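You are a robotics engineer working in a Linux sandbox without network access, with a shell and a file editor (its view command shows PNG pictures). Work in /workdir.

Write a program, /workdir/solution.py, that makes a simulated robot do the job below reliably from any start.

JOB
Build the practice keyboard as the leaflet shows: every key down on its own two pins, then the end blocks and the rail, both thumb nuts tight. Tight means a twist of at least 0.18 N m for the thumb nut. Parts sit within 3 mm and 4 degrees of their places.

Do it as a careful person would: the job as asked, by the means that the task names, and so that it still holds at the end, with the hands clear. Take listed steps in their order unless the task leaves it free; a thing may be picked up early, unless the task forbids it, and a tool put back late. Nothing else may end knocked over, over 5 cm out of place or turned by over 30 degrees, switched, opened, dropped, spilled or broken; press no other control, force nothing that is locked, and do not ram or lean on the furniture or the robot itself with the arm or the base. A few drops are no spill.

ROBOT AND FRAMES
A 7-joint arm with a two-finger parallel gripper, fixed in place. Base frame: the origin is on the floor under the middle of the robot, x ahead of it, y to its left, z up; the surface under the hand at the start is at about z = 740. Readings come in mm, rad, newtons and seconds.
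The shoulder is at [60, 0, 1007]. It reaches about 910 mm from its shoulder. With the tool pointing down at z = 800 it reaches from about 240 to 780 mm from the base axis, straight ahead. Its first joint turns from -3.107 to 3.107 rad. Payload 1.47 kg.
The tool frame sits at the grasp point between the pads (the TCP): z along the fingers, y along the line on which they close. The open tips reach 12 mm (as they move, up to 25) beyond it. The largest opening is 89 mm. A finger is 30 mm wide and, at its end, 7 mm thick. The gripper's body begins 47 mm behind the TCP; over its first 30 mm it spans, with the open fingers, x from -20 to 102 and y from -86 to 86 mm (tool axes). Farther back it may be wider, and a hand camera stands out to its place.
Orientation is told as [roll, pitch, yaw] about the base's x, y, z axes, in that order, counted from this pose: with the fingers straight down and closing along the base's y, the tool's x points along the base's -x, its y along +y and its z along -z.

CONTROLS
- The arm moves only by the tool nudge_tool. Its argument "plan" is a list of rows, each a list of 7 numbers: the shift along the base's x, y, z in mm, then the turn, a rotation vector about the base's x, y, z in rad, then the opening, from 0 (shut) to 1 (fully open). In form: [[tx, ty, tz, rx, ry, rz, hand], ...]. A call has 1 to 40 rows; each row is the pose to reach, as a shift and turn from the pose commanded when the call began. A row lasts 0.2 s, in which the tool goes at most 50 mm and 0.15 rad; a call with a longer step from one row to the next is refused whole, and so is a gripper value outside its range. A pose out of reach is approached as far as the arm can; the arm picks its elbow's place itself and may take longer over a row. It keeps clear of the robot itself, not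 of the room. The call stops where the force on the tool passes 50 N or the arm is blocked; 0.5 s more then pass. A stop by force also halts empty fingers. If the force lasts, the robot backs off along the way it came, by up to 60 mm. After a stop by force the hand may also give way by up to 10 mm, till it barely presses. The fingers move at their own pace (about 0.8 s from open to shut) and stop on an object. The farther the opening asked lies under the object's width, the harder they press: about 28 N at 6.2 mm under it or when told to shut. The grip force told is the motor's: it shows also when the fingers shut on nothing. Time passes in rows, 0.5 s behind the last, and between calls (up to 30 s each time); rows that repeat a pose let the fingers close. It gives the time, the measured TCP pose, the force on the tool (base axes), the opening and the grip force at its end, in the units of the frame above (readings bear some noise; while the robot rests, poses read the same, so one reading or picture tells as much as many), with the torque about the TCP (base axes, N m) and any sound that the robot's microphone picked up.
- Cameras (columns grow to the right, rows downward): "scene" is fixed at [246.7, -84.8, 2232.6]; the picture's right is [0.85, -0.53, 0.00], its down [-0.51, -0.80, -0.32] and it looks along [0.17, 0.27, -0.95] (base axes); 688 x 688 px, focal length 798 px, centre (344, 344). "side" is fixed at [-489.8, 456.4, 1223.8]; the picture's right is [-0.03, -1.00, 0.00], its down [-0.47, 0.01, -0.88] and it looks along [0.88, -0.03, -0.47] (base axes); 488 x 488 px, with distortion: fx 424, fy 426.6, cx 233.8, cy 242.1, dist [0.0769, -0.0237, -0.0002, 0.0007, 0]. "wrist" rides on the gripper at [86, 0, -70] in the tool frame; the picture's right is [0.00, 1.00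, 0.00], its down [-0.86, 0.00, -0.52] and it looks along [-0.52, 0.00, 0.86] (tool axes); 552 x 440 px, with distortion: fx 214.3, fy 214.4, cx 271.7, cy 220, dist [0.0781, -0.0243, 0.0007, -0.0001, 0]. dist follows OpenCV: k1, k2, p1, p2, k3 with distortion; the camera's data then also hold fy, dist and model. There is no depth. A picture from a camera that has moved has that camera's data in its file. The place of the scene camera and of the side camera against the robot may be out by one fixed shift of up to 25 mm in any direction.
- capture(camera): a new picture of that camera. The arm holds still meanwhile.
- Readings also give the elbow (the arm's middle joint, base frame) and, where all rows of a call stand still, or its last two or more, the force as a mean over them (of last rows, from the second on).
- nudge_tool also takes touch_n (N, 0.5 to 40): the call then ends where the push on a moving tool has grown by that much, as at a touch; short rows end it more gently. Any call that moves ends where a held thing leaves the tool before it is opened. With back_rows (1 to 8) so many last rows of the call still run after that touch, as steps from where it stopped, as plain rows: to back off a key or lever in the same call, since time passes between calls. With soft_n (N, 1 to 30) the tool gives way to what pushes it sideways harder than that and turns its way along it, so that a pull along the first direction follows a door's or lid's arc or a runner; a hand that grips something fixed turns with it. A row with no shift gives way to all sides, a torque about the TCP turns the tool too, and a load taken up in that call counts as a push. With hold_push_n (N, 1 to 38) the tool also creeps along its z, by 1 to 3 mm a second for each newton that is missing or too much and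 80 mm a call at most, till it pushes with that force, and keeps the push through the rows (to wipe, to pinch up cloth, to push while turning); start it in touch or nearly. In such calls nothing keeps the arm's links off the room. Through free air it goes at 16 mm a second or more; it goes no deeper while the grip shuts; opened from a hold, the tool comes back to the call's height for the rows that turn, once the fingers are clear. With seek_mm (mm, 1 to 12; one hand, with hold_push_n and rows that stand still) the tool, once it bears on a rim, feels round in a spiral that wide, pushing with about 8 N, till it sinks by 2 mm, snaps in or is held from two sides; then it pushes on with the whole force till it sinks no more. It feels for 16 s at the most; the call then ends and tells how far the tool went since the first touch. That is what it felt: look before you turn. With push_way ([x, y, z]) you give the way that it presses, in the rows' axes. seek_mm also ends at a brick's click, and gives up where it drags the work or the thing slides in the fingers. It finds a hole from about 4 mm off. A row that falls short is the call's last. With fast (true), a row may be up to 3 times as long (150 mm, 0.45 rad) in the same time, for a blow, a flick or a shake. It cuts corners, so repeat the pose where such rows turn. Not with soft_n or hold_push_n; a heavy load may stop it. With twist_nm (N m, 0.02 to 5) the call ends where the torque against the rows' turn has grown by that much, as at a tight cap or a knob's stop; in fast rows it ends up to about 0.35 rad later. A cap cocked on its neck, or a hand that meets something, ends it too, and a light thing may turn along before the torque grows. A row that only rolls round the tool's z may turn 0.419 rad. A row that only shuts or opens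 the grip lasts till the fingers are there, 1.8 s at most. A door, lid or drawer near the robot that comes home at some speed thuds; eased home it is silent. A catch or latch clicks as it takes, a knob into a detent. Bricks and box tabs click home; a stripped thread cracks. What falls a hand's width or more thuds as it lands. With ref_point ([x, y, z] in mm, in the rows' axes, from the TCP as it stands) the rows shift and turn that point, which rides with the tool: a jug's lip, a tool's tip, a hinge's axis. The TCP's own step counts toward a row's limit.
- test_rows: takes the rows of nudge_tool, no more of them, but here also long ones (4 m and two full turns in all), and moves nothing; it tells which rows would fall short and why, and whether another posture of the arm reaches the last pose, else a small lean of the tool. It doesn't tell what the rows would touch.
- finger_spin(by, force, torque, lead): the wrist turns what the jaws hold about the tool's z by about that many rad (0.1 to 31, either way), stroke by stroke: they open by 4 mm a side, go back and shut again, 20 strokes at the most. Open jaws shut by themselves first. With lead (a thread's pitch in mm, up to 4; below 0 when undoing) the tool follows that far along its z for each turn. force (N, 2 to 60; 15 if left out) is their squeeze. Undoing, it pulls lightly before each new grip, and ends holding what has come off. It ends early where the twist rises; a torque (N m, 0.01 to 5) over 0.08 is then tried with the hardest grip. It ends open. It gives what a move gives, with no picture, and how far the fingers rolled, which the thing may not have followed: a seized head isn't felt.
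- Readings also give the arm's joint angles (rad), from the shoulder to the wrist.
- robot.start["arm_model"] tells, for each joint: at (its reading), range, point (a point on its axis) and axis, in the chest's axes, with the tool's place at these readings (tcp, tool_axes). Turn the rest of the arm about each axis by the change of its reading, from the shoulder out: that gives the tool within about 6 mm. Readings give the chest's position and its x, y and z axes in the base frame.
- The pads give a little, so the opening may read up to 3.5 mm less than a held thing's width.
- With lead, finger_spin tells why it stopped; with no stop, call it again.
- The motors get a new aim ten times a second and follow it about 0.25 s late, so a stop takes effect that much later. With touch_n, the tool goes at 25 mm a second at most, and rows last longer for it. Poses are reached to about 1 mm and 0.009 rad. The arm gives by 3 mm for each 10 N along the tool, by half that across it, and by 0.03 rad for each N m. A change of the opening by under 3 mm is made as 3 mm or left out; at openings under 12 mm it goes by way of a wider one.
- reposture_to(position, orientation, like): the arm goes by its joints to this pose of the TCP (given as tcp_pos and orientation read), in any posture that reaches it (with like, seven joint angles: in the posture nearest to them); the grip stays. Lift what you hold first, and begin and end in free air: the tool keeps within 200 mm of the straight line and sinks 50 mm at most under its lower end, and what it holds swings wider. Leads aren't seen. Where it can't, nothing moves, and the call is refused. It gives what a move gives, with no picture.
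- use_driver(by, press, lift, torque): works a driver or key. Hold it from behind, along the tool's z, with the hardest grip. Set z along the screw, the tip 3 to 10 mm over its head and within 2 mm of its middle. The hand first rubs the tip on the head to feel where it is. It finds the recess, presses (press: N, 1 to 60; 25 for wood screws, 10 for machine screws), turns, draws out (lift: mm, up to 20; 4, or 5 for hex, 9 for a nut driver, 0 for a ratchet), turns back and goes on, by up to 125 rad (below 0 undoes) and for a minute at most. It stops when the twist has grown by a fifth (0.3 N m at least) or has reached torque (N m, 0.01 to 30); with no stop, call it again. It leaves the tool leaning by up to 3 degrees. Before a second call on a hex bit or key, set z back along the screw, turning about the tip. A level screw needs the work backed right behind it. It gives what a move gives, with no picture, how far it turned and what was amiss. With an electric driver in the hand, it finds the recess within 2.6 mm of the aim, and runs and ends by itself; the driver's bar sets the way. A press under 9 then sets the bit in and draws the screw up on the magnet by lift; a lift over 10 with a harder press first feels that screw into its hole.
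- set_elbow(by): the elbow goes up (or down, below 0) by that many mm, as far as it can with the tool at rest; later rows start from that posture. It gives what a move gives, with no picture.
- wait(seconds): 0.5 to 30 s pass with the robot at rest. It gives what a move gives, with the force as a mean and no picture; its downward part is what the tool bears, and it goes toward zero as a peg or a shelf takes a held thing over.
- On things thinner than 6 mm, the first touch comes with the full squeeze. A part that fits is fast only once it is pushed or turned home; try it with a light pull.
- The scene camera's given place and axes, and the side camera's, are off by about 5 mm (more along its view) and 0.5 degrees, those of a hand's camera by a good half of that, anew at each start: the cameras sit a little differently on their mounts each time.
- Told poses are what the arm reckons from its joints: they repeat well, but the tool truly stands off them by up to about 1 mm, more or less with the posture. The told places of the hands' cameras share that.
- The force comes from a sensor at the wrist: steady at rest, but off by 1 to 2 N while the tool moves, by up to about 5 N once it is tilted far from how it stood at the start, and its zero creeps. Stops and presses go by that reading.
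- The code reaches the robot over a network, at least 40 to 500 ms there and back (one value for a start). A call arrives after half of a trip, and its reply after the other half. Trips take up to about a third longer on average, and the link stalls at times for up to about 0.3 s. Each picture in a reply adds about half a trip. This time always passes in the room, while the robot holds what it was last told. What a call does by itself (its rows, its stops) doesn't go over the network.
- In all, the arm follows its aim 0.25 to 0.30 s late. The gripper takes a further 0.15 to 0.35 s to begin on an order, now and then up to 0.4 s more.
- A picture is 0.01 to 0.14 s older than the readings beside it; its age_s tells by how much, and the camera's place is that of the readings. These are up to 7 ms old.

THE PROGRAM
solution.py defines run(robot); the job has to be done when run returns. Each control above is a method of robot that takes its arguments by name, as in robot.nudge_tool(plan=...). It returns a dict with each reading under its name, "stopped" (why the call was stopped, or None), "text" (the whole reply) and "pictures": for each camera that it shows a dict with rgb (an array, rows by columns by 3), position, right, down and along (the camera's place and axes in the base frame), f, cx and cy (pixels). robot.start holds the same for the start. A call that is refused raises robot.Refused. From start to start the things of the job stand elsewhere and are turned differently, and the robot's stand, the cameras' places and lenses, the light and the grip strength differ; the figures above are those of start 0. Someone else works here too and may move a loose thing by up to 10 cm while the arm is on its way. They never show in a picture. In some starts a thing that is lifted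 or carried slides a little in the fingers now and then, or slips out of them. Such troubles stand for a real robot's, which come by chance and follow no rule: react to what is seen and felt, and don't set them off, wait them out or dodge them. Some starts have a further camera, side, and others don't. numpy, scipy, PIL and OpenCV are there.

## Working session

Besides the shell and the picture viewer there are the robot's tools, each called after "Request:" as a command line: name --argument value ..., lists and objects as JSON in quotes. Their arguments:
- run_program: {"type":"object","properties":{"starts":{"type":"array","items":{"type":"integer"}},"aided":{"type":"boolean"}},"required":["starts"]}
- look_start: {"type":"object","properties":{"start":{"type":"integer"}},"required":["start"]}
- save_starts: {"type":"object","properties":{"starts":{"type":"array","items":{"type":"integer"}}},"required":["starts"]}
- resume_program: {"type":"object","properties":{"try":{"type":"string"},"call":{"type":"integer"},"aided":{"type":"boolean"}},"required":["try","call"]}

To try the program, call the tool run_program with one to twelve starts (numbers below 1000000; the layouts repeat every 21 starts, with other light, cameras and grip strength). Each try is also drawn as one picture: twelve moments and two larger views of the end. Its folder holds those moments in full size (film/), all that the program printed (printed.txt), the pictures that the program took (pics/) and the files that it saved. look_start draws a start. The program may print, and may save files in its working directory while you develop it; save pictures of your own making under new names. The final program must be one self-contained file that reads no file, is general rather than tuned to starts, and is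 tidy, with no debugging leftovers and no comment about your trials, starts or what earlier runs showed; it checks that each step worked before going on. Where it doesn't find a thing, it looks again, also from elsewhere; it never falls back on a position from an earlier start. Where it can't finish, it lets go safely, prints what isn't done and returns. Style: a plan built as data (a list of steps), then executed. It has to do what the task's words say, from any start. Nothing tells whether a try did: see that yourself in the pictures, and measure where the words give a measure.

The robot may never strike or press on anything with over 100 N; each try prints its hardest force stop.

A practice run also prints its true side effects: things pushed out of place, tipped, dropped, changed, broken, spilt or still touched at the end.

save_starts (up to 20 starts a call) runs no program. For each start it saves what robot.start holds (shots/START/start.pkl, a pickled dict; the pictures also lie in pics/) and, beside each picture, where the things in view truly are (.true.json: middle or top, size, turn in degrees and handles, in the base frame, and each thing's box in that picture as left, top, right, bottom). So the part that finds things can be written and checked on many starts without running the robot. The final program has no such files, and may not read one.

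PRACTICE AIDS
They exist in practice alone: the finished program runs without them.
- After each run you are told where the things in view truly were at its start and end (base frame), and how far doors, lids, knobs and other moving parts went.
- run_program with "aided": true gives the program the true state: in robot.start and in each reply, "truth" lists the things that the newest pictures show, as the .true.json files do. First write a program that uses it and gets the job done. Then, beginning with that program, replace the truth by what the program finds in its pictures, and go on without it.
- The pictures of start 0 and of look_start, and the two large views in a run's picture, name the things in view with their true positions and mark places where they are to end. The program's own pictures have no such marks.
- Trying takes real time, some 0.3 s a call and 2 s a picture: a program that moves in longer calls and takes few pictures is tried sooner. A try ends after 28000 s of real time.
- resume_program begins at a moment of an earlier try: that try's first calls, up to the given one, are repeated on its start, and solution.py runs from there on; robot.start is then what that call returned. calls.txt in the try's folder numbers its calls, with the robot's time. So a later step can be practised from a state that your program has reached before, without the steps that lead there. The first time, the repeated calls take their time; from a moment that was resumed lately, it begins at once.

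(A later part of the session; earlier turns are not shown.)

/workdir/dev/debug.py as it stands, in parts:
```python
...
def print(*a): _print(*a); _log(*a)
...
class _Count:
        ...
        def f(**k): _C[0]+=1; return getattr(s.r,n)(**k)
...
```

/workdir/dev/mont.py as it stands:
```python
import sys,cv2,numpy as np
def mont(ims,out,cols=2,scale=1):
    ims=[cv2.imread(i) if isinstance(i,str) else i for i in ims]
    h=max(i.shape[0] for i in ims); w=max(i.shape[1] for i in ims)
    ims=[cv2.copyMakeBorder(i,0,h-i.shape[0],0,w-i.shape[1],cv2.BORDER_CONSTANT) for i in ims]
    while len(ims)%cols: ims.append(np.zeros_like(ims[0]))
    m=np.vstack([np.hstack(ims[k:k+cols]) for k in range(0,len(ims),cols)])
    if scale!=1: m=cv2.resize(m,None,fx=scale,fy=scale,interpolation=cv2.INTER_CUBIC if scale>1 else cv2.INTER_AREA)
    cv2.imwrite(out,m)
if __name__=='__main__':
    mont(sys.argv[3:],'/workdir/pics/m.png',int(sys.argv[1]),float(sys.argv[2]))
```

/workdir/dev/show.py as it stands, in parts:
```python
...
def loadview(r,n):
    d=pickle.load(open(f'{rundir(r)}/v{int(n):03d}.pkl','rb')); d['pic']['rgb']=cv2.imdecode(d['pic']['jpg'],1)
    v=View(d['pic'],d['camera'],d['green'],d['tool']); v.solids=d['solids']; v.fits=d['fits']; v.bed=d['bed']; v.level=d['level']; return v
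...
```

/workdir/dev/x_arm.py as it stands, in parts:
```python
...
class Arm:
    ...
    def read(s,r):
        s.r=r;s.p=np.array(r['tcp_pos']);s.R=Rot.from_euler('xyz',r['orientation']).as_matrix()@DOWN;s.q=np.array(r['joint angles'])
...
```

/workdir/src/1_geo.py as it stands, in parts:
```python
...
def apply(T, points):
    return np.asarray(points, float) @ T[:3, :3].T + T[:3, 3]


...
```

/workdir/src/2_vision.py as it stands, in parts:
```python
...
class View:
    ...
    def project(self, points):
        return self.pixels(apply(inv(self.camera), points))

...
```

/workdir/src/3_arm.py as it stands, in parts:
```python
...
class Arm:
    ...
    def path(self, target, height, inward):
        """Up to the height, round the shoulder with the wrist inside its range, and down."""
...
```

```bash
cd /workdir; L=runs/012_start16/log.txt; grep "== step" $L | tr '\n' ';'; echo; grep -c repost $L; awk '/== step key A sharp/,/== step left end/' $L | cut -c1-170 | grep -v "measure_held" | head -60; awk '/== step key A sharp/,/== step left end/' $L | grep measure_held | awk '{print $2,$NF}' | tr '\n' ';' | cut -c1-900
```

```text
== step key C call 15 t 26.9 real 23;== step key D call 38 t 63.5 real 48;== step key E call 61 t 98.6 real 74;== step key F call 89 t 137.9 real 102;== step key G call 113 t 172.9 real 129;== step key A call 138 t 209.8 real 159;== step key B call 163 t 246.3 real 192;== step key high C call 188 t 282.7 real 223;== step key C sharp call 212 t 320.9 real 255;== step key D sharp call 235 t 356.5 real 291;== step key F sharp call 259 t 397.3 real 333;== step key G sharp call 282 t 438.6 real 379;== step key A sharp call 307 t 480.6 real 425;== step left end block call 351 t 554.4 real 518;== step right end block call 530 t 773.1 real 733;==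 step rail call 577 t 841.8 real 796;
1
== step key A sharp call 307 t 480.6 real 425
    view 80 sightings t 480.6 call 308
      travel 1 [0.68, 378.67, 874.41, 2.29, -0.0, 0.0] dq [-0.4, -0.0, 0.4, -0.0, 0.1, 0.0, -0.1]
    view 81 examine t 485.2 call 310
      fit 81 measure_loose black key [-0.4, -0.03, 0.96, 0.09, -0.02, 0.69] 0.92
      travel 1 [0.68, 379.08, 874.41, 2.29, -0.0, 0.0] dq [-0.4, -0.0, 0.4, 0.0, 0.1, 0.0, -0.1]
    view 82 take t 489.0 call 313
      fit 82 take black key [-0.03, 0.32, 0.49, 0.07, 0.04, 0.15] 0.96
    view 83 take t 496.2 call 319
      travel 1 [-0.07, 452.03, 861.7, -0.03, -0.0, 0.07] dq [0.0, 0.0, -0.0, -0.0, 0.0, 0.0, -0.0]
    view 84 hover t 500.0 call 321
      fit 84 measure_bed key bed [-0.4, -0.19, -0.22, 0.01, 0.0, -0.01] 0.98
    view 85 hover t 505.1 call 323
      fit 85 measure_bed key bed [0.31, -0.16, 0.13, 0.01, 0.0, 0.0] 0.96
      settle 0 [[0.29, 0.18], [0.28, -0.06]]
      ! 511.5 call 324 ['feel_to', 'lower'] stopped in row 11: touch [] [509.6 -31.7 816.2] [-2.8, -0.2, -0.1] 12.0
key A sharp reached 40.5 of 33.0
    view 86 hover t 513.5 call 327
      fit 86 measure_bed key bed [0.08, -0.15, -0.24, 0.01, -0.0, 0.01] 0.98
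      settle 4 [[0.34, -0.25], [0.33, -0.44]]
      ! 523.4 call 332 ['feel_to', 'lower'] stopped in row 10: touch [] [511.6 -32.1 816.8] [-0.4, -0.4, 0.2] 12.0
key A sharp reached 42.4 of 33.0
    view 87 hover t 525.3 call 335
      fit 87 measure_bed key bed [-0.12, 0.34, -0.0, 0.0, 0.0, -0.11] 0.99
      settle 3 [[-0.21, 0.05], [-0.2, 0.19]]
      ! 534.7 call 339 ['feel_to', 'lower'] stopped in row 11: touch [] [514.4 -32.3 817.8] [-2.4, -0.6, 1.9] 12.0
key A sharp reached 40.5 of 32.0
    view 88 hover t 536.7 call 342
      fit 88 measure_bed key bed [-0.18, 0.49, 0.1, 0.0, 0.0, 0.06] 0.95
      settle 1 [[-0.01, -0.28], [-0.02, -0.44]]
      ! 544.5 call 344 ['feel_to', 'lower'] stopped in row 12: touch [] [516.5 -31.8 812.8] [-2.0, -0.5, 1.6] 12.0
key A sharp reached 36.4 of 34.0
    view 89 fit t 548.5 call 348
      fit 89 measure_bed key bed [0.02, 0.5, -0.19, 0.01, -0.0, 0.07] 0.85
      fit 89 fit black key [0.2, -0.46, 2.17, 1.82, 0.51, 0.96] 0.7
   seated [ 0.2 -0.5  2.2] [1.04 0.29 0.55] 0.7
      ! 553.2 call 350 ['feel_to', 'press_home'] stopped in row 12: touch [] [523.3 -32.2 817.3] [-0.4, -0.3, 1.2] 0.0
key A sharp proud 0.9
== step left end block call 351 t 554.4 real 518
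83 0.78;83 0.87;84 0.81;84 0.79;84 0.8;84 0.67;84 0.59;84 0.79;84 0.62;84 0.65;84 0.59;84 0.56;84 0.82;84 0.78;84 0.79;84 0.59;84 0.72;84 0.79;84 0.81;84 0.78;84 0.55;84 0.59;84 0.67;84 0.57;84 0.53;84 0.54;84 0.65;84 0.55;84 0.6;84 0.68;84 0.57;84 0.48;84 0.73;84 0.78;84 0.69;84 0.53;84 0.54;84 0.65;84 0.53;84 0.47;84 0.68;84 0.63;84 0.52;84 0.52;84 0.5;84 0.63;84 0.54;84 0.44;84 0.53;84 0.62;84 0.58;84 0.45;84 0.53;84 0.6;84 0.39;84 0.53;84 0.51;84 0.39;84 0.52;84 0.67;84 0.48;84 0.51;84 0.51;84 0.43;84 0.44;84 0.54;84 0.37;84 0.41;84 0.44;84 0.58;84 0.47;84 0.42;85 0.84;85 0.84;85 0.83;85 0.64;85 0.65;85 0.83;85 0.63;85 0.63;85 0.62;85 0.63;85 0.84;85 0.78;85 0.84;85 0.62;85 0.7;85 0.76;85 0.84;85 0.61;85 0.54;85 0.62;85 0.62;85 0.57;85 0.53;85 0.6;85 0.74;85 0.62;85 0.6;85 0.6;85 0.56;85 0.57;85 0.69;85 0.77;85 0.61;85 0.56;85 0.69;85 0.62;85 0.49;85 0.58;85 0.52;85 0.57;85 0.55;85 0
```

```bash
cd /workdir; L=runs/012_start16/log.txt; awk '/== step left end/,/== step right end/' $L | cut -c1-170 | grep -v "measure_held" | head -42;  awk '/== step rail/,0' $L | cut -c1-170 | grep -v "measure_held" | head -24
```

```text
== step left end block call 351 t 554.4 real 518
      travel 1 [0.76, 668.16, 874.41, -2.93, -0.0, 0.0] dq [-0.4, 0.1, 0.6, -0.0, -0.5, 0.1, 0.2]
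    view 90 examine t 561.0 call 353
      fit 90 measure_loose end block [1.33, -2.26, 0.84, -0.09, -0.01, -0.92] 0.86
      fit 90 measure_loose end block [-1.33, 0.58, 0.43, -0.02, 0.01, -1.02] 0.71
      travel 1 [0.76, 667.44, 874.41, -2.93, -0.0, 0.0] dq [-0.4, 0.1, 0.6, -0.0, -0.5, 0.1, 0.2]
    view 91 take t 564.4 call 356
      fit 91 take end block [-0.31, -1.99, -0.13, 0.58, -0.03, -0.01] 0.97
    view 92 take t 571.8 call 362
      travel 1 [0.29, 452.0, 871.53, 0.33, -0.0, 0.0] dq [-0.1, 0.0, 0.1, -0.0, -0.0, 0.0, 0.0]
    view 93 hover t 578.5 call 364
      fit 93 measure_bed key bed [-0.0, -0.66, -0.0, 0.0, -0.0, 0.07] 1.0
    view 94 hover t 579.8 call 366
      fit 94 measure_bed key bed [0.0, 0.0, 0.0, -0.0, 0.0, -0.14] 1.0
      settle 0 [[0.04, -0.28], [0.05, -0.08]]
      ! 582.2 call 367 ['feel_to', 'lower'] stopped in row 8: touch [] [492.6 130.1 855.6] [-0.2, -0.5, -1.0] 30.0
left end block reached 70.1 of 21.6
    view 95 hover t 584.0 call 370
      fit 95 measure_bed key bed [-0.0, -0.18, -0.0, -0.0, -0.0, 0.09] 1.0
      settle 2 [[0.06, 0.28], [0.07, 0.38]]
      ! 588.5 call 373 ['feel_to', 'lower'] stopped in row 8: touch [] [492.7 129.7 855.7] [0.0, -0.6, -0.7] 30.0
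left end block reached 70.2 of 21.6
    view 96 hover t 590.2 call 376
      fit 96 measure_bed key bed [0.0, 0.28, 0.0, 0.0, 0.0, -0.05] 1.0
      settle 2 [[0.08, 0.09], [0.08, 0.16]]
      ! 594.5 call 379 ['feel_to', 'lower'] stopped in row 7: touch [] [493.6 129.5 856.2] [0.0, -0.3, -0.7] 30.0
left end block reached 70.7 of 21.6
    view 97 hover t 596.2 call 382
      fit 97 measure_bed key bed [-0.0, -0.25, -0.0, -0.0, 0.0, -0.01] 1.0
      settle 2 [[-0.21, -0.17], [-0.22, -0.55]]
      ! 600.4 call 385 ['feel_to', 'lower'] stopped in row 7: touch [] [492.4 129.8 855.1] [-1.9, -0.3, -0.2] 30.0
left end block reached 69.5 of 21.6
    view 98 hover t 602.1 call 388
      fit 98 measure_bed key bed [0.0, 0.03, 0.0, 0.0, -0.0, 0.04] 1.0
      settle 2 [[0.19, -0.25], [0.21, 0.08]]
      ! 606.6 call 391 ['feel_to', 'lower'] stopped in row 8: touch [] [491.9 129.6 854.3] [-1.5, -0.7, -0.6] 30.0
left end block reached 68.8 of 21.6
    view 99 hover t 608.4 call 394
      fit 99 measure_bed key bed [0.0, -0.21, -0.0, 0.0, 0.0, -0.13] 1.0
      settle 3 [[-0.31, -0.1], [-0.33, -0.4]]
      ! 613.7 call 398 ['feel_to', 'lower'] stopped in row 8: touch [] [492.9 129.2 855.2] [-1.2, -0.4, -0.4] 30.0
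left end block reached 69.7 of 21.6
== step rail call 577 t 841.8 real 796
    view 139 sightings t 841.8 call 578
      travel 1 [0.7, 380.0, 1049.41, 0.0, -0.0, 0.45] dq [-0.7, -0.1, 0.5, -0.0, 0.6, 0.1, -0.5]
    view 140 sightings t 846.8 call 580
      travel 1 [0.11, 235.63, 874.41, -1.46, -0.0, 0.0] dq [-0.2, -0.0, 0.2, -0.0, 0.2, 0.0, -0.2]
    view 141 examine t 851.6 call 582
      fit 141 measure_loose rail [-0.09, -0.48, 0.06, 0.01, 0.0, 0.06] 1.0
      travel 1 [0.12, 234.42, 874.41, -1.45, -0.0, 0.0] dq [-0.2, -0.0, 0.2, -0.0, 0.2, 0.0, -0.2]
    view 142 take t 855.2 call 585
      fit 142 take rail [-0.18, -0.15, 0.25, -0.18, -0.01, 0.07] 0.96
    view 143 take t 862.2 call 591
      travel 1 [0.07, 497.73, 854.19, -1.45, -0.0, 0.0] dq [-0.3, 0.0, 0.3, 0.0, -0.1, -0.0, 0.1]
    view 144 hover t 864.6 call 593
      fit 144 measure_bed key bed [0.0, 0.0, 0.0, 0.0, 0.0, 0.0] 0.0
      fit 144 measure_bed key bed [0.0, 0.0, 0.0, 0.0, 0.0, 0.0] 0.0
      fit 144 measure_bed key bed [0.0, 0.0, 0.0, 0.0, 0.0, 0.0] 0.0
      travel 1 [0.05, 520.94, 949.5, 0.01, -0.0, 0.0] dq [-0.1, -0.0, 0.1, 0.0, -0.0, -0.0, 0.0]
    view 145 find_bed t 870.6 call 595
      fit 145 measure_bed key bed [0.39, 2.08, 0.24, 0.0, -0.0, 0.06] 0.56
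      fit 145 measure_bed key bed [0.11, 2.01, 0.11, 0.0, -0.0, 0.04] 0.56
      fit 145 measure_bed key bed [2.2, 1.33, 0.14, 0.0, -0.0, 0.12] 0.62
      travel 1 [0.04, 498.17, 854.94, -1.49, -0.0, 0.0] dq [-0.3, 0.0, 0.3, -0.0, -0.1, 0.0, 0.1]
    view 146 hover t 874.9 call 597
      fit 146 measure_bed key bed [0.0, 0.0, 0.0, 0.0, 0.0, 0.0] 0.0
```

```bash
cd /workdir; python3 dev/show.py 12 85 94 144 145
```

```text
(no output)
```

View /workdir/pics/m.png

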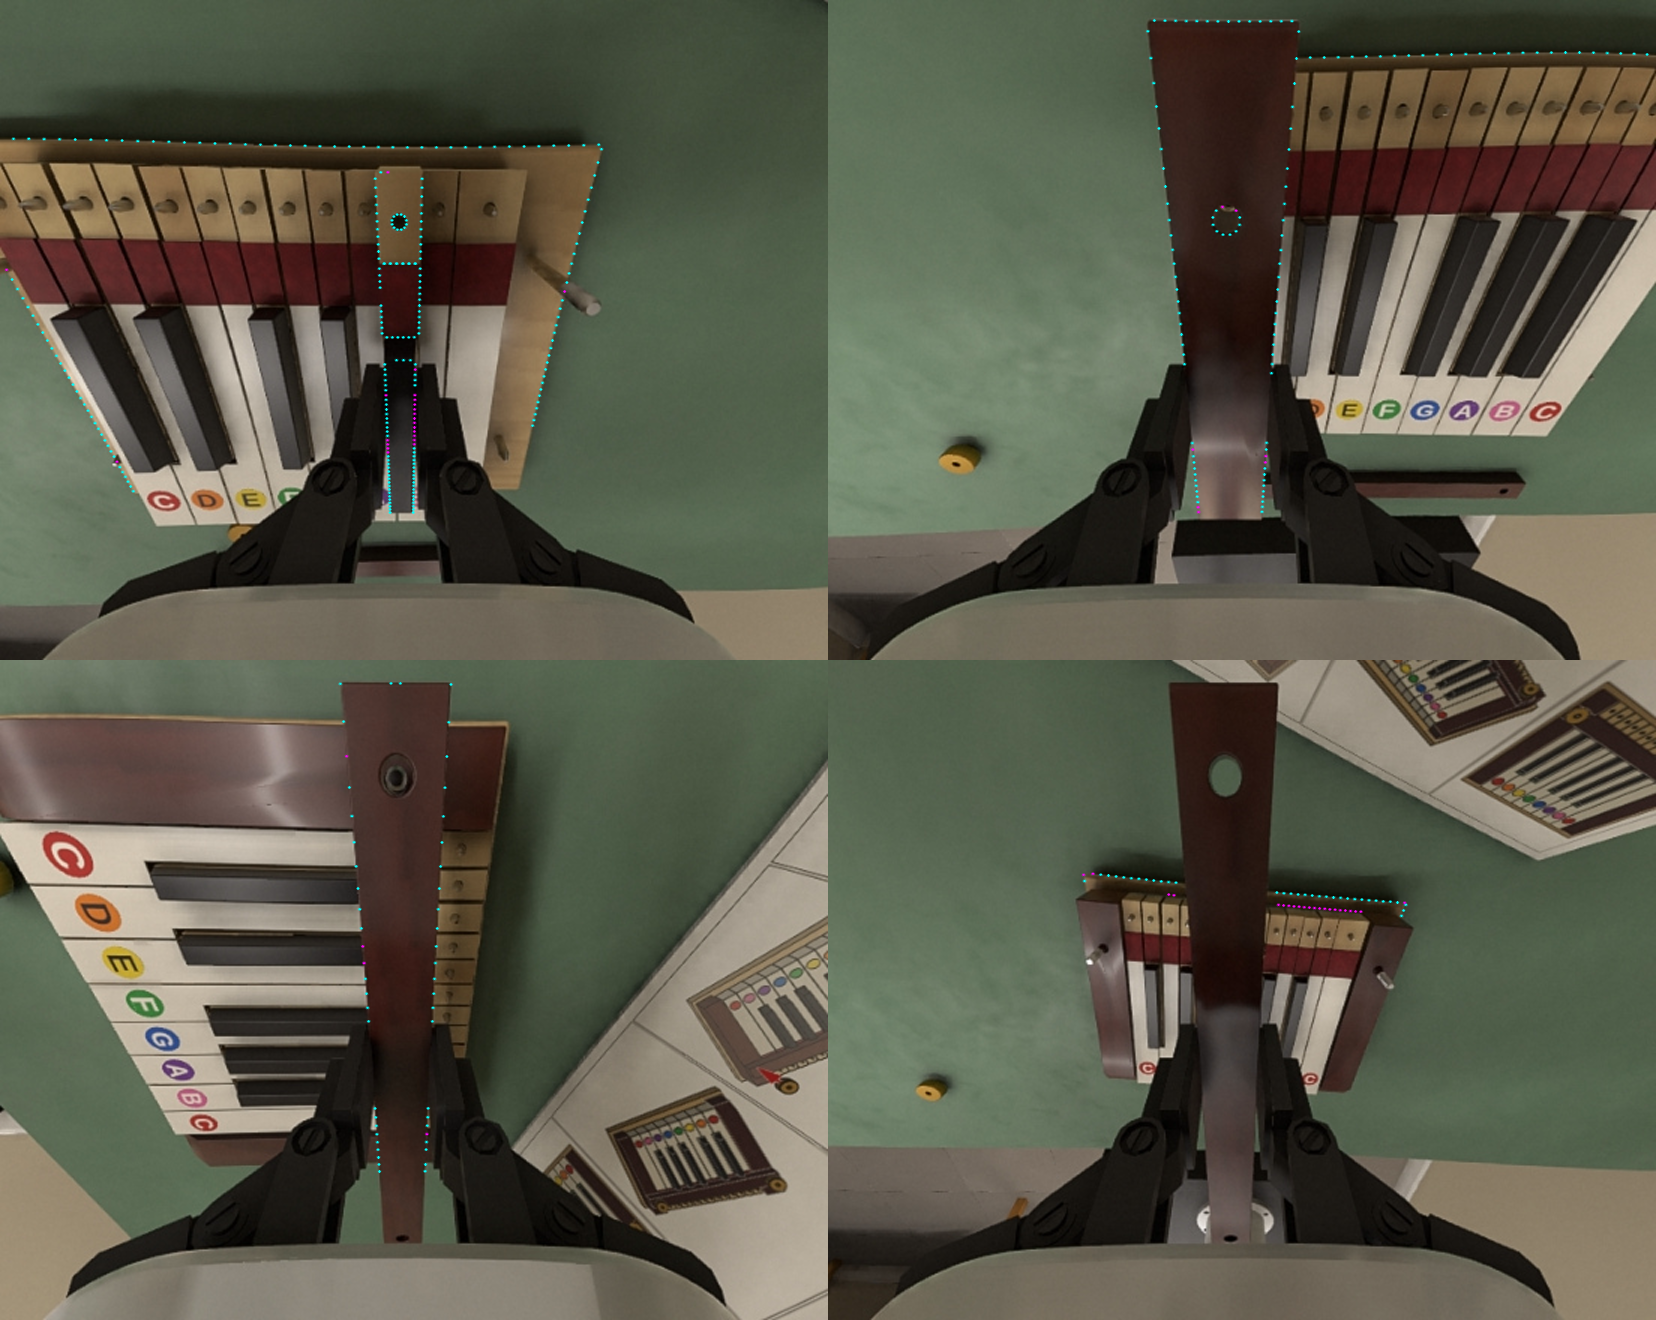

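```bash
cd /workdir; cat >> dev/show.py <<'EOF'
def rect(v,T,x0,x1,y0,y1,z,s=10,gain=1,gamma=1):
    xs,ys=np.meshgrid(np.arange(x0,x1,1/s)+.5/s,np.arange(y1,y0,-1/s)-.5/s)
    uv=v.project(apply(T,np.dstack([xs,ys,np.full(xs.shape,z)]).reshape(-1,3))).reshape(*xs.shape,2).astype(np.float32)
    im=cv2.remap(v.image,uv,None,cv2.INTER_CUBIC); return np.clip(255*(np.maximum(im,0)*gain/255)**gamma,0,255).astype(np.uint8)[:,:,::-1].copy()
def lastfit(v,name): return max((f for f in v.fits if f[1]==name),key=lambda f:f[3])[2]
EOF
python3 - <<'EOF'
import sys; sys.path.insert(0,'/workdir/dev')
from show import *
import re
L=open('runs/012_start16/log.txt').read()
fitviews=[int(x) for x in re.findall(r'view (\d+) fit',L)]; print(fitviews)
ims=[]
def circ(im,r,s=14): cv2.circle(im,(int((im.shape[1]/2-.5)*8),int((im.shape[0]/2-.5)*8)),int(r*s*8),(255,255,0),1,cv2.LINE_AA,3); return im
for n in [fitviews[i] for i in (0,3,7,12,-2,-1)]:
    v=loadview(12,n); T=lastfit(v,'key bed')
    for sx in (-1,1): ims.append(circ(rect(v,T,sx*110.3-8,sx*110.3+8,58.2-8,58.2+8,72,14,gamma=.7),3))
for n in (90,91,92,93,94): v=loadview(12,n); ims.append(circ(rect(v,lastfit(v,'end block'),-8,8,58.1-8,58.1+8,31,14,gamma=.5),3.6))
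v=loadview(12,fitviews[-2]); ims.append(circ(rect(v,lastfit(v,'end block'),-8,8,58.1-8,58.1+8,31,14,gamma=.5),3.6))
for n,y in ((141,1),(141,-1),(142,1),(143,1),(143,-1),(144,1)): v=loadview(12,n); ims.append(circ(rect(v,lastfit(v,'rail'),-8,8,y*110.3-8,y*110.3+8,12,14,gamma=.5),3.6))
mont(ims,'pics/m.png',6)
EOF
```

```text
[13, 19, 25, 31, 37, 43, 49, 55, 61, 67, 73, 79, 89, 127, 138]
```

View /workdir/pics/m.png

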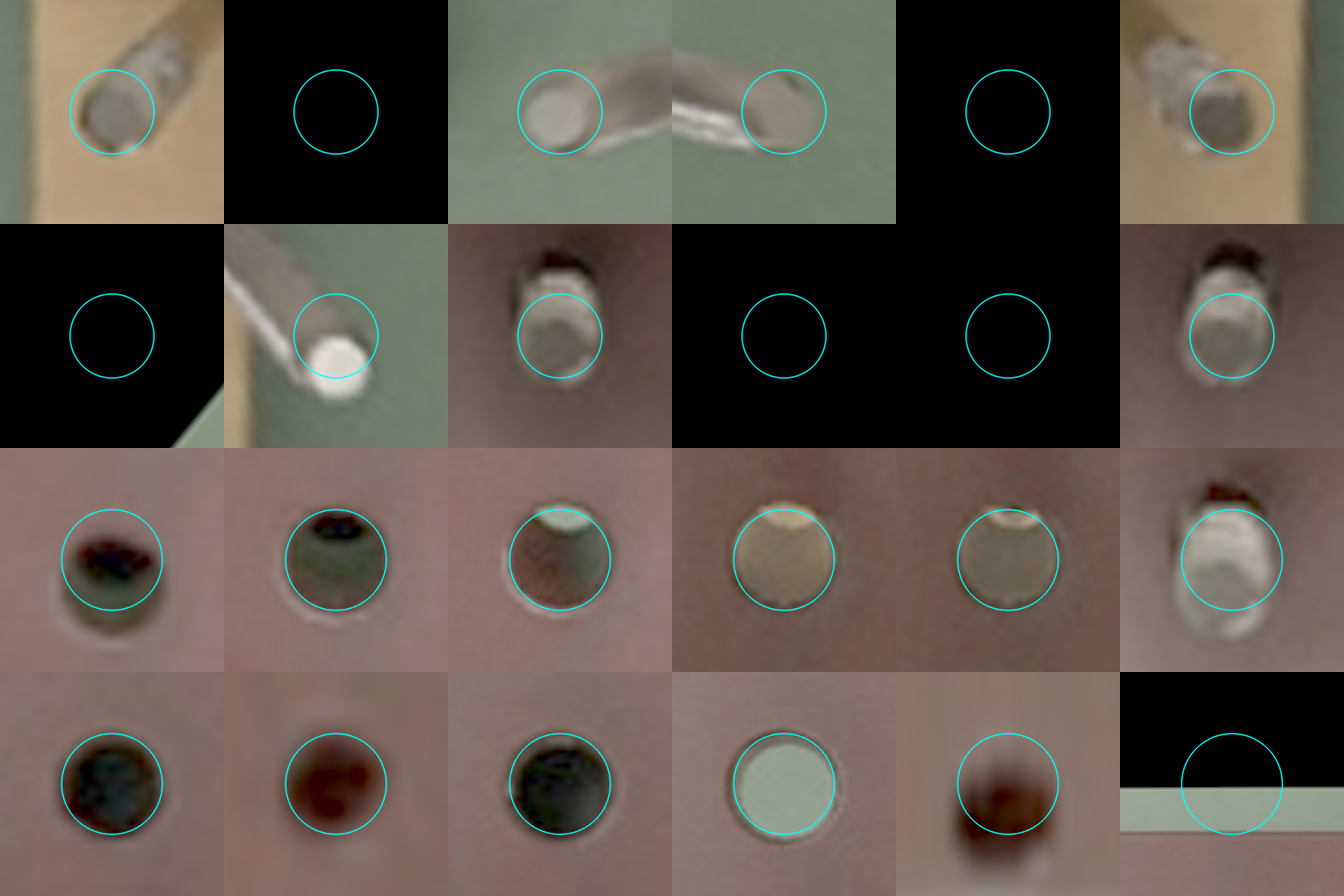

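```bash
cd /workdir && wc -l src/*.py dev/*.py && cat src/1_geo.py
```

```text
   215 src/1_geo.py
   312 src/2_vision.py
   208 src/3_arm.py
   672 src/4_build.py
     9 dev/build.py
    39 dev/colors.py
    68 dev/debug.py
     6 dev/ed.py
    46 dev/fit_bed.py
    46 dev/fit_parts.py
    21 dev/fit_pins.py
    11 dev/mont.py
    15 dev/rect.py
    12 dev/resume.py
    22 dev/show.py
    33 dev/t_detect.py
    36 dev/t_far.py
     9 dev/truth.py
     8 dev/x_an.py
    60 dev/x_arm.py
     7 dev/x_rep.py
    16 dev/x_servo.py
    41 dev/x_vis.py
  1912 total
"""Builds the practice keyboard: white keys, black keys, end blocks, rail, thumb nuts.

The scene camera tells roughly where the parts lie. The wrist camera, calibrated on the
key bed, measures each part before the grip, in the grip, over its pins and in its seat.
Lengths are in mm, angles in rad, poses are 4 x 4 matrices.
"""
from dataclasses import dataclass, field
from itertools import product

import cv2
import numpy as np
from numpy.linalg import inv, norm
from scipy.optimize import least_squares
from scipy.spatial import Delaunay
from scipy.spatial.transform import Rotation


class Trouble(Exception):
    """A step did not work out."""


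# ---------------------------------------------------------------------------- poses

def pose(shift=(0, 0, 0), turn=(0, 0, 0)):
    """The pose with this place and this rotation vector."""
    T = np.eye(4)
    T[:3, :3] = cv2.Rodrigues(np.array(turn, float))[0]
    T[:3, 3] = shift
    return T


def flat(x, y, z, yaw=0.0):
    return pose((x, y, z), (0, 0, yaw))


def nudged(v):
    """A small pose from three shifts in mm and three turns in hundredths of a rad."""
    return pose(v[:3], np.asarray(v[3:6]) / 100)


def raised(T, dz):
    return pose((0, 0, dz)) @ T


def apply(T, points):
    return np.asarray(points, float) @ T[:3, :3].T + T[:3, 3]


def turn_of(R):
    return Rotation.from_matrix(R[:3, :3]).as_rotvec()


def yaw_of(T):
    return np.arctan2(T[1, 0] - T[0, 1], T[0, 0] + T[1, 1])


def wrap(angle):
    return (angle + np.pi) % (2 * np.pi) - np.pi


def apart(A, B):
    return norm(A[:2, 3] - B[:2, 3])


def between(A, B, share):
    T = pose(turn=share * turn_of(B @ inv(A))) @ A
    T[:3, 3] = A[:3, 3] + share * (B[:3, 3] - A[:3, 3])
    return T


def lattice(*axes):
    return np.array(list(product(*axes)), float)


def grown(boxes, margin):
    return [np.add(box, (-margin, margin) * 3) for box in boxes]


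def box_points(box, step):
    """Points throughout a box (x0, x1, y0, y1, z0, z1), its corners included."""
    return lattice(*(np.linspace(a, b, int((b - a) / step) + 2) for a, b in np.reshape(box, (3, 2))))


# ---------------------------------------------------------------------------- the kit
# A part's frame lies on its underside, with y along it towards the keyboard's rear.

@dataclass(eq=False)
class Shape:
    name: str
    boxes: list                 # its solid, as boxes (x0, x1, y0, y1, z0, z1)
    faces: list                 # (colour, corners counter-clockwise from above)
    probes: list                # (colour, points): what tells it from other things
    anchor: tuple               # (colour, y): a spot on its axis that a search starts from
    least_match: float          # below this match of its probes it is something else
    height: float               # of its main top face
    width: float = 0.0          # between the jaws
    grip_y: float = 0.0         # where along it the jaws take it
    grip_z: float = 0.0         # how high over its underside the finger tips end
    holes: tuple = ()           # where along it the pins go in; the first goes in first
    dot: tuple = None           # (x, hue in degrees) of a white key's dot
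    rim: np.ndarray = field(init=False)
    rim_along: np.ndarray = field(init=False)
    rim_colour: np.ndarray = field(init=False)

    def __post_init__(self):
        rim, along, colours = [], [], []
        for colour, corners in self.faces:
            corners = np.array(corners, float)
            for a, b in zip(corners, np.roll(corners, -1, 0)):
                length = norm(b - a)
                count = int(np.clip(length / 2, 1, 45))
                margin = min(1.5 / length, 0.5)
                for share in np.linspace(margin, 1 - margin, count):
                    rim.append(a + share * (b - a))
                    along.append((b - a) / length)
                    colours.append(colour)
        self.rim, self.rim_along, self.rim_colour = np.array(rim), np.array(along), np.array(colours)

    @property
    def half_length(self):
        return max(box[3] for box in self.boxes)

    def body(self, step=20):
        return np.vstack([box_points(box, step) for box in self.boxes])


def oblong(x0, x1, y0, y1, z):
    return [(x0, y0, z), (x1, y0, z), (x1, y1, z), (x0, y1, z)]


def disc(x, y, z, radius, count=12):
    angles = np.arange(count) * 2 * np.pi / count
    radius = radius / np.cos(np.pi / count)
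    return [(x + radius * np.cos(a), y + radius * np.sin(a), z) for a in angles]


def key_probes(half, beside, rear, front, colour, top):
    """Probes for a key's red felt, bare end and playing face; beside is sure to be off the key."""
    across = (3.2 - half, half - 3.2)
    return [("red", lattice(across, (rear - 45, rear - 36, rear - 28), [20])),
            ("wood", lattice(across, (rear - 19, rear - 5), [20])),
            (colour, lattice((-2.5, 2.5), np.linspace(front, rear - 56, 8), [top])),
            ("not red", lattice((-beside, beside), (rear - 42, rear - 30), [20]))]


def white_key(name, half, head, hue, grip_z):
    """half: half the tail's width; head: the middle of the head, from the tail's axis."""
    left, right, top = head - 11.25, head + 11.25, 20.0
    outline = [(left, -95), (right, -95), (right, -44.7), (half, -44.7), (half, 46.3),
               (-half, 46.3), (-half, -44.7), (left, -44.7)]
    outline = [(x, y, top) for i, (x, y) in enumerate(outline)
               if norm(np.subtract((x, y), outline[i - 1])) > 0.1]
    return Shape(
        name, [(-half, half, -44.7, 95, 0, top), (left, right, -95, -44.7, 0, top)],
        [("ivory", outline), ("red", oblong(-half, half, 46.3, 71.4, top)),
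         ("wood", oblong(-half, half, 71.4, 95, top)), ("hole", disc(0, 83.1, top, 2.05))],
        key_probes(half, half + 4, 95, -58, "ivory", top)
        + [("ivory", lattice((left + 3, right - 3), (-91, -58, -49), [top]))],
        ("red", 59), 0.75, top, 2 * half, 0.0, grip_z, (83.1, -70), (head, hue))


def bar_probes(half, length, top):
    along = np.linspace(8 - length, length - 8, 12)
    return [("mahogany", lattice((4 - half, 0, half - 4), along, [top])),
            ("mahogany", lattice((4 - half, half - 4), (6 - length, length - 5), [top])),
            ("not mahogany", lattice((-half - 5, half + 5), along, [top])),
            ("green", lattice((-half - 14, half + 14), along, [top])),
            ("green", lattice((-6, 6), (-length - 14, length + 14), [top]))]


WHITE_KEYS = {key.name: key for key in (
    white_key("C", 6.4, 4.85, 0, 9), white_key("D", 6.3, 0.0, -47, 9), white_key("E", 6.4, -4.85, -83, 9),
    white_key("F", 6.05, 5.2, -135, 13), white_key("G", 6.05, 1.7, 106, 9), white_key("A", 6.05, -1.7, 62, 9),
    white_key("B", 6.05, -5.2, 30, 9), white_key("high C", 11.25, 0.0, 0, 13))}
WHITE_KEY = Shape("white key", WHITE_KEYS["D"].boxes, [], key_probes(6.3, 16, 95, -58, "ivory", 20),
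                  ("red", 59), 0.75, 20)
BLACK_KEY = Shape(
    "black key", [(-6.05, 6.05, -68.5, 68.5, 0, 20), (-5, 5, -66, 19, 20, 31.2)],
    [("red", oblong(-6.05, 6.05, 20, 44.8, 20)), ("wood", oblong(-6.05, 6.05, 44.8, 68.5, 20)),
     ("hole", disc(0, 56.4, 20, 2.05)), ("black", oblong(-4.65, 4.65, -64, 18.4, 31.2))],
    key_probes(6.05, 10, 68.5, -58, "black", 28), ("red", 32), 0.75, 20, 12.1, -10.0, 16, (56.4, -50))
END_BLOCK = Shape(
    "end block", [(-14.8, 14.8, -80, 95, 0, 31), (-14.8, 14.8, -95, -80, 0, 22.5)],
    [("mahogany", [(-14.8, -95, 22.5), (14.8, -95, 22.5), (14.8, -80, 31), (14.8, 95, 31),
                   (-14.8, 95, 31), (-14.8, -80, 31)]), ("hole", disc(0, 58.1, 31, 3.6))],
    bar_probes(14.8, 95, 28), ("mahogany", 0), 0.86, 31, 29.6, -10.0, 22, (58.1, -55))
RAIL = Shape(
    "rail", [(-11, 11, -125, 125, 0, 12)],
    [("mahogany", oblong(-11, 11, -125, 125, 12)),
     ("hole", disc(0, 110.3, 12, 3.6)), ("hole", disc(0, -110.3, 12, 3.6))],
    bar_probes(11, 125, 12), ("mahogany", 0), 0.86, 12, 22, 20.0, 4, (110.3, -110.3))
THUMB_NUT = Shape(
    "thumb nut", [(-8.5, 8.5, -8.5, 8.5, 0, 14.4)],
    [("brass", disc(0, 0, 14.4, 12.2, 36)), ("hole", disc(0, 0, 14.4, 3.1))],
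    [("brass", np.array(disc(0, 0, 14.4, 8))), ("not brass", np.array(disc(0, 0, 14.4, 16))),
     ("green", np.array(disc(0, 0, 14.4, 22)))], ("brass", 0), 0.86, 14.4, 24.4, 0.0, 4, (0,))

BOARD_TOP, FELT_TOP, STUD_TOP = 14.6, 22.0, 72.0
REAR_PIN_Y, REAR_PIN_TOP = 83.2, 48.0
STUD_X, STUD_Y = 110.3, 58.2
KEY_BED = Shape(
    "key bed", [(-129.8, 129.8, -102.75, 102.75, 0, BOARD_TOP),
                (-93.9, 93.9, -82.7, -10.3, BOARD_TOP, FELT_TOP), (-93.9, 93.9, 70.6, 94.9, BOARD_TOP, FELT_TOP)],
    [("wood", oblong(-129.8, 129.8, -102.75, 102.75, BOARD_TOP)),
     ("green", oblong(-93.9, 93.9, -82.7, -10.3, FELT_TOP)), ("green", oblong(-93.9, 93.9, 70.6, 94.9, FELT_TOP))],
    [("wood", lattice(np.linspace(-120, 120, 7), (2, 30, 58), [18])),
     ("wood", lattice((-122, -102, 102, 122), np.linspace(-94, 94, 5), [18])),
     ("green", lattice(np.linspace(-85, 85, 5), (-76, -46, -17, 82), [18])),
     ("green", np.vstack([lattice((-140, 140), np.linspace(-90, 90, 5), [18]),
                          lattice(np.linspace(-110, 110, 5), (-113, 113), [18])]))],
    ("wood", 30), 0.82, 18)

# The leaflet stands on the table and leans back; its frame lies in the middle of its lower edge.
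LEAFLET_HALF, LEAFLET_RUN, LEAFLET_RISE = 212.0, 152.0, 260.0
```

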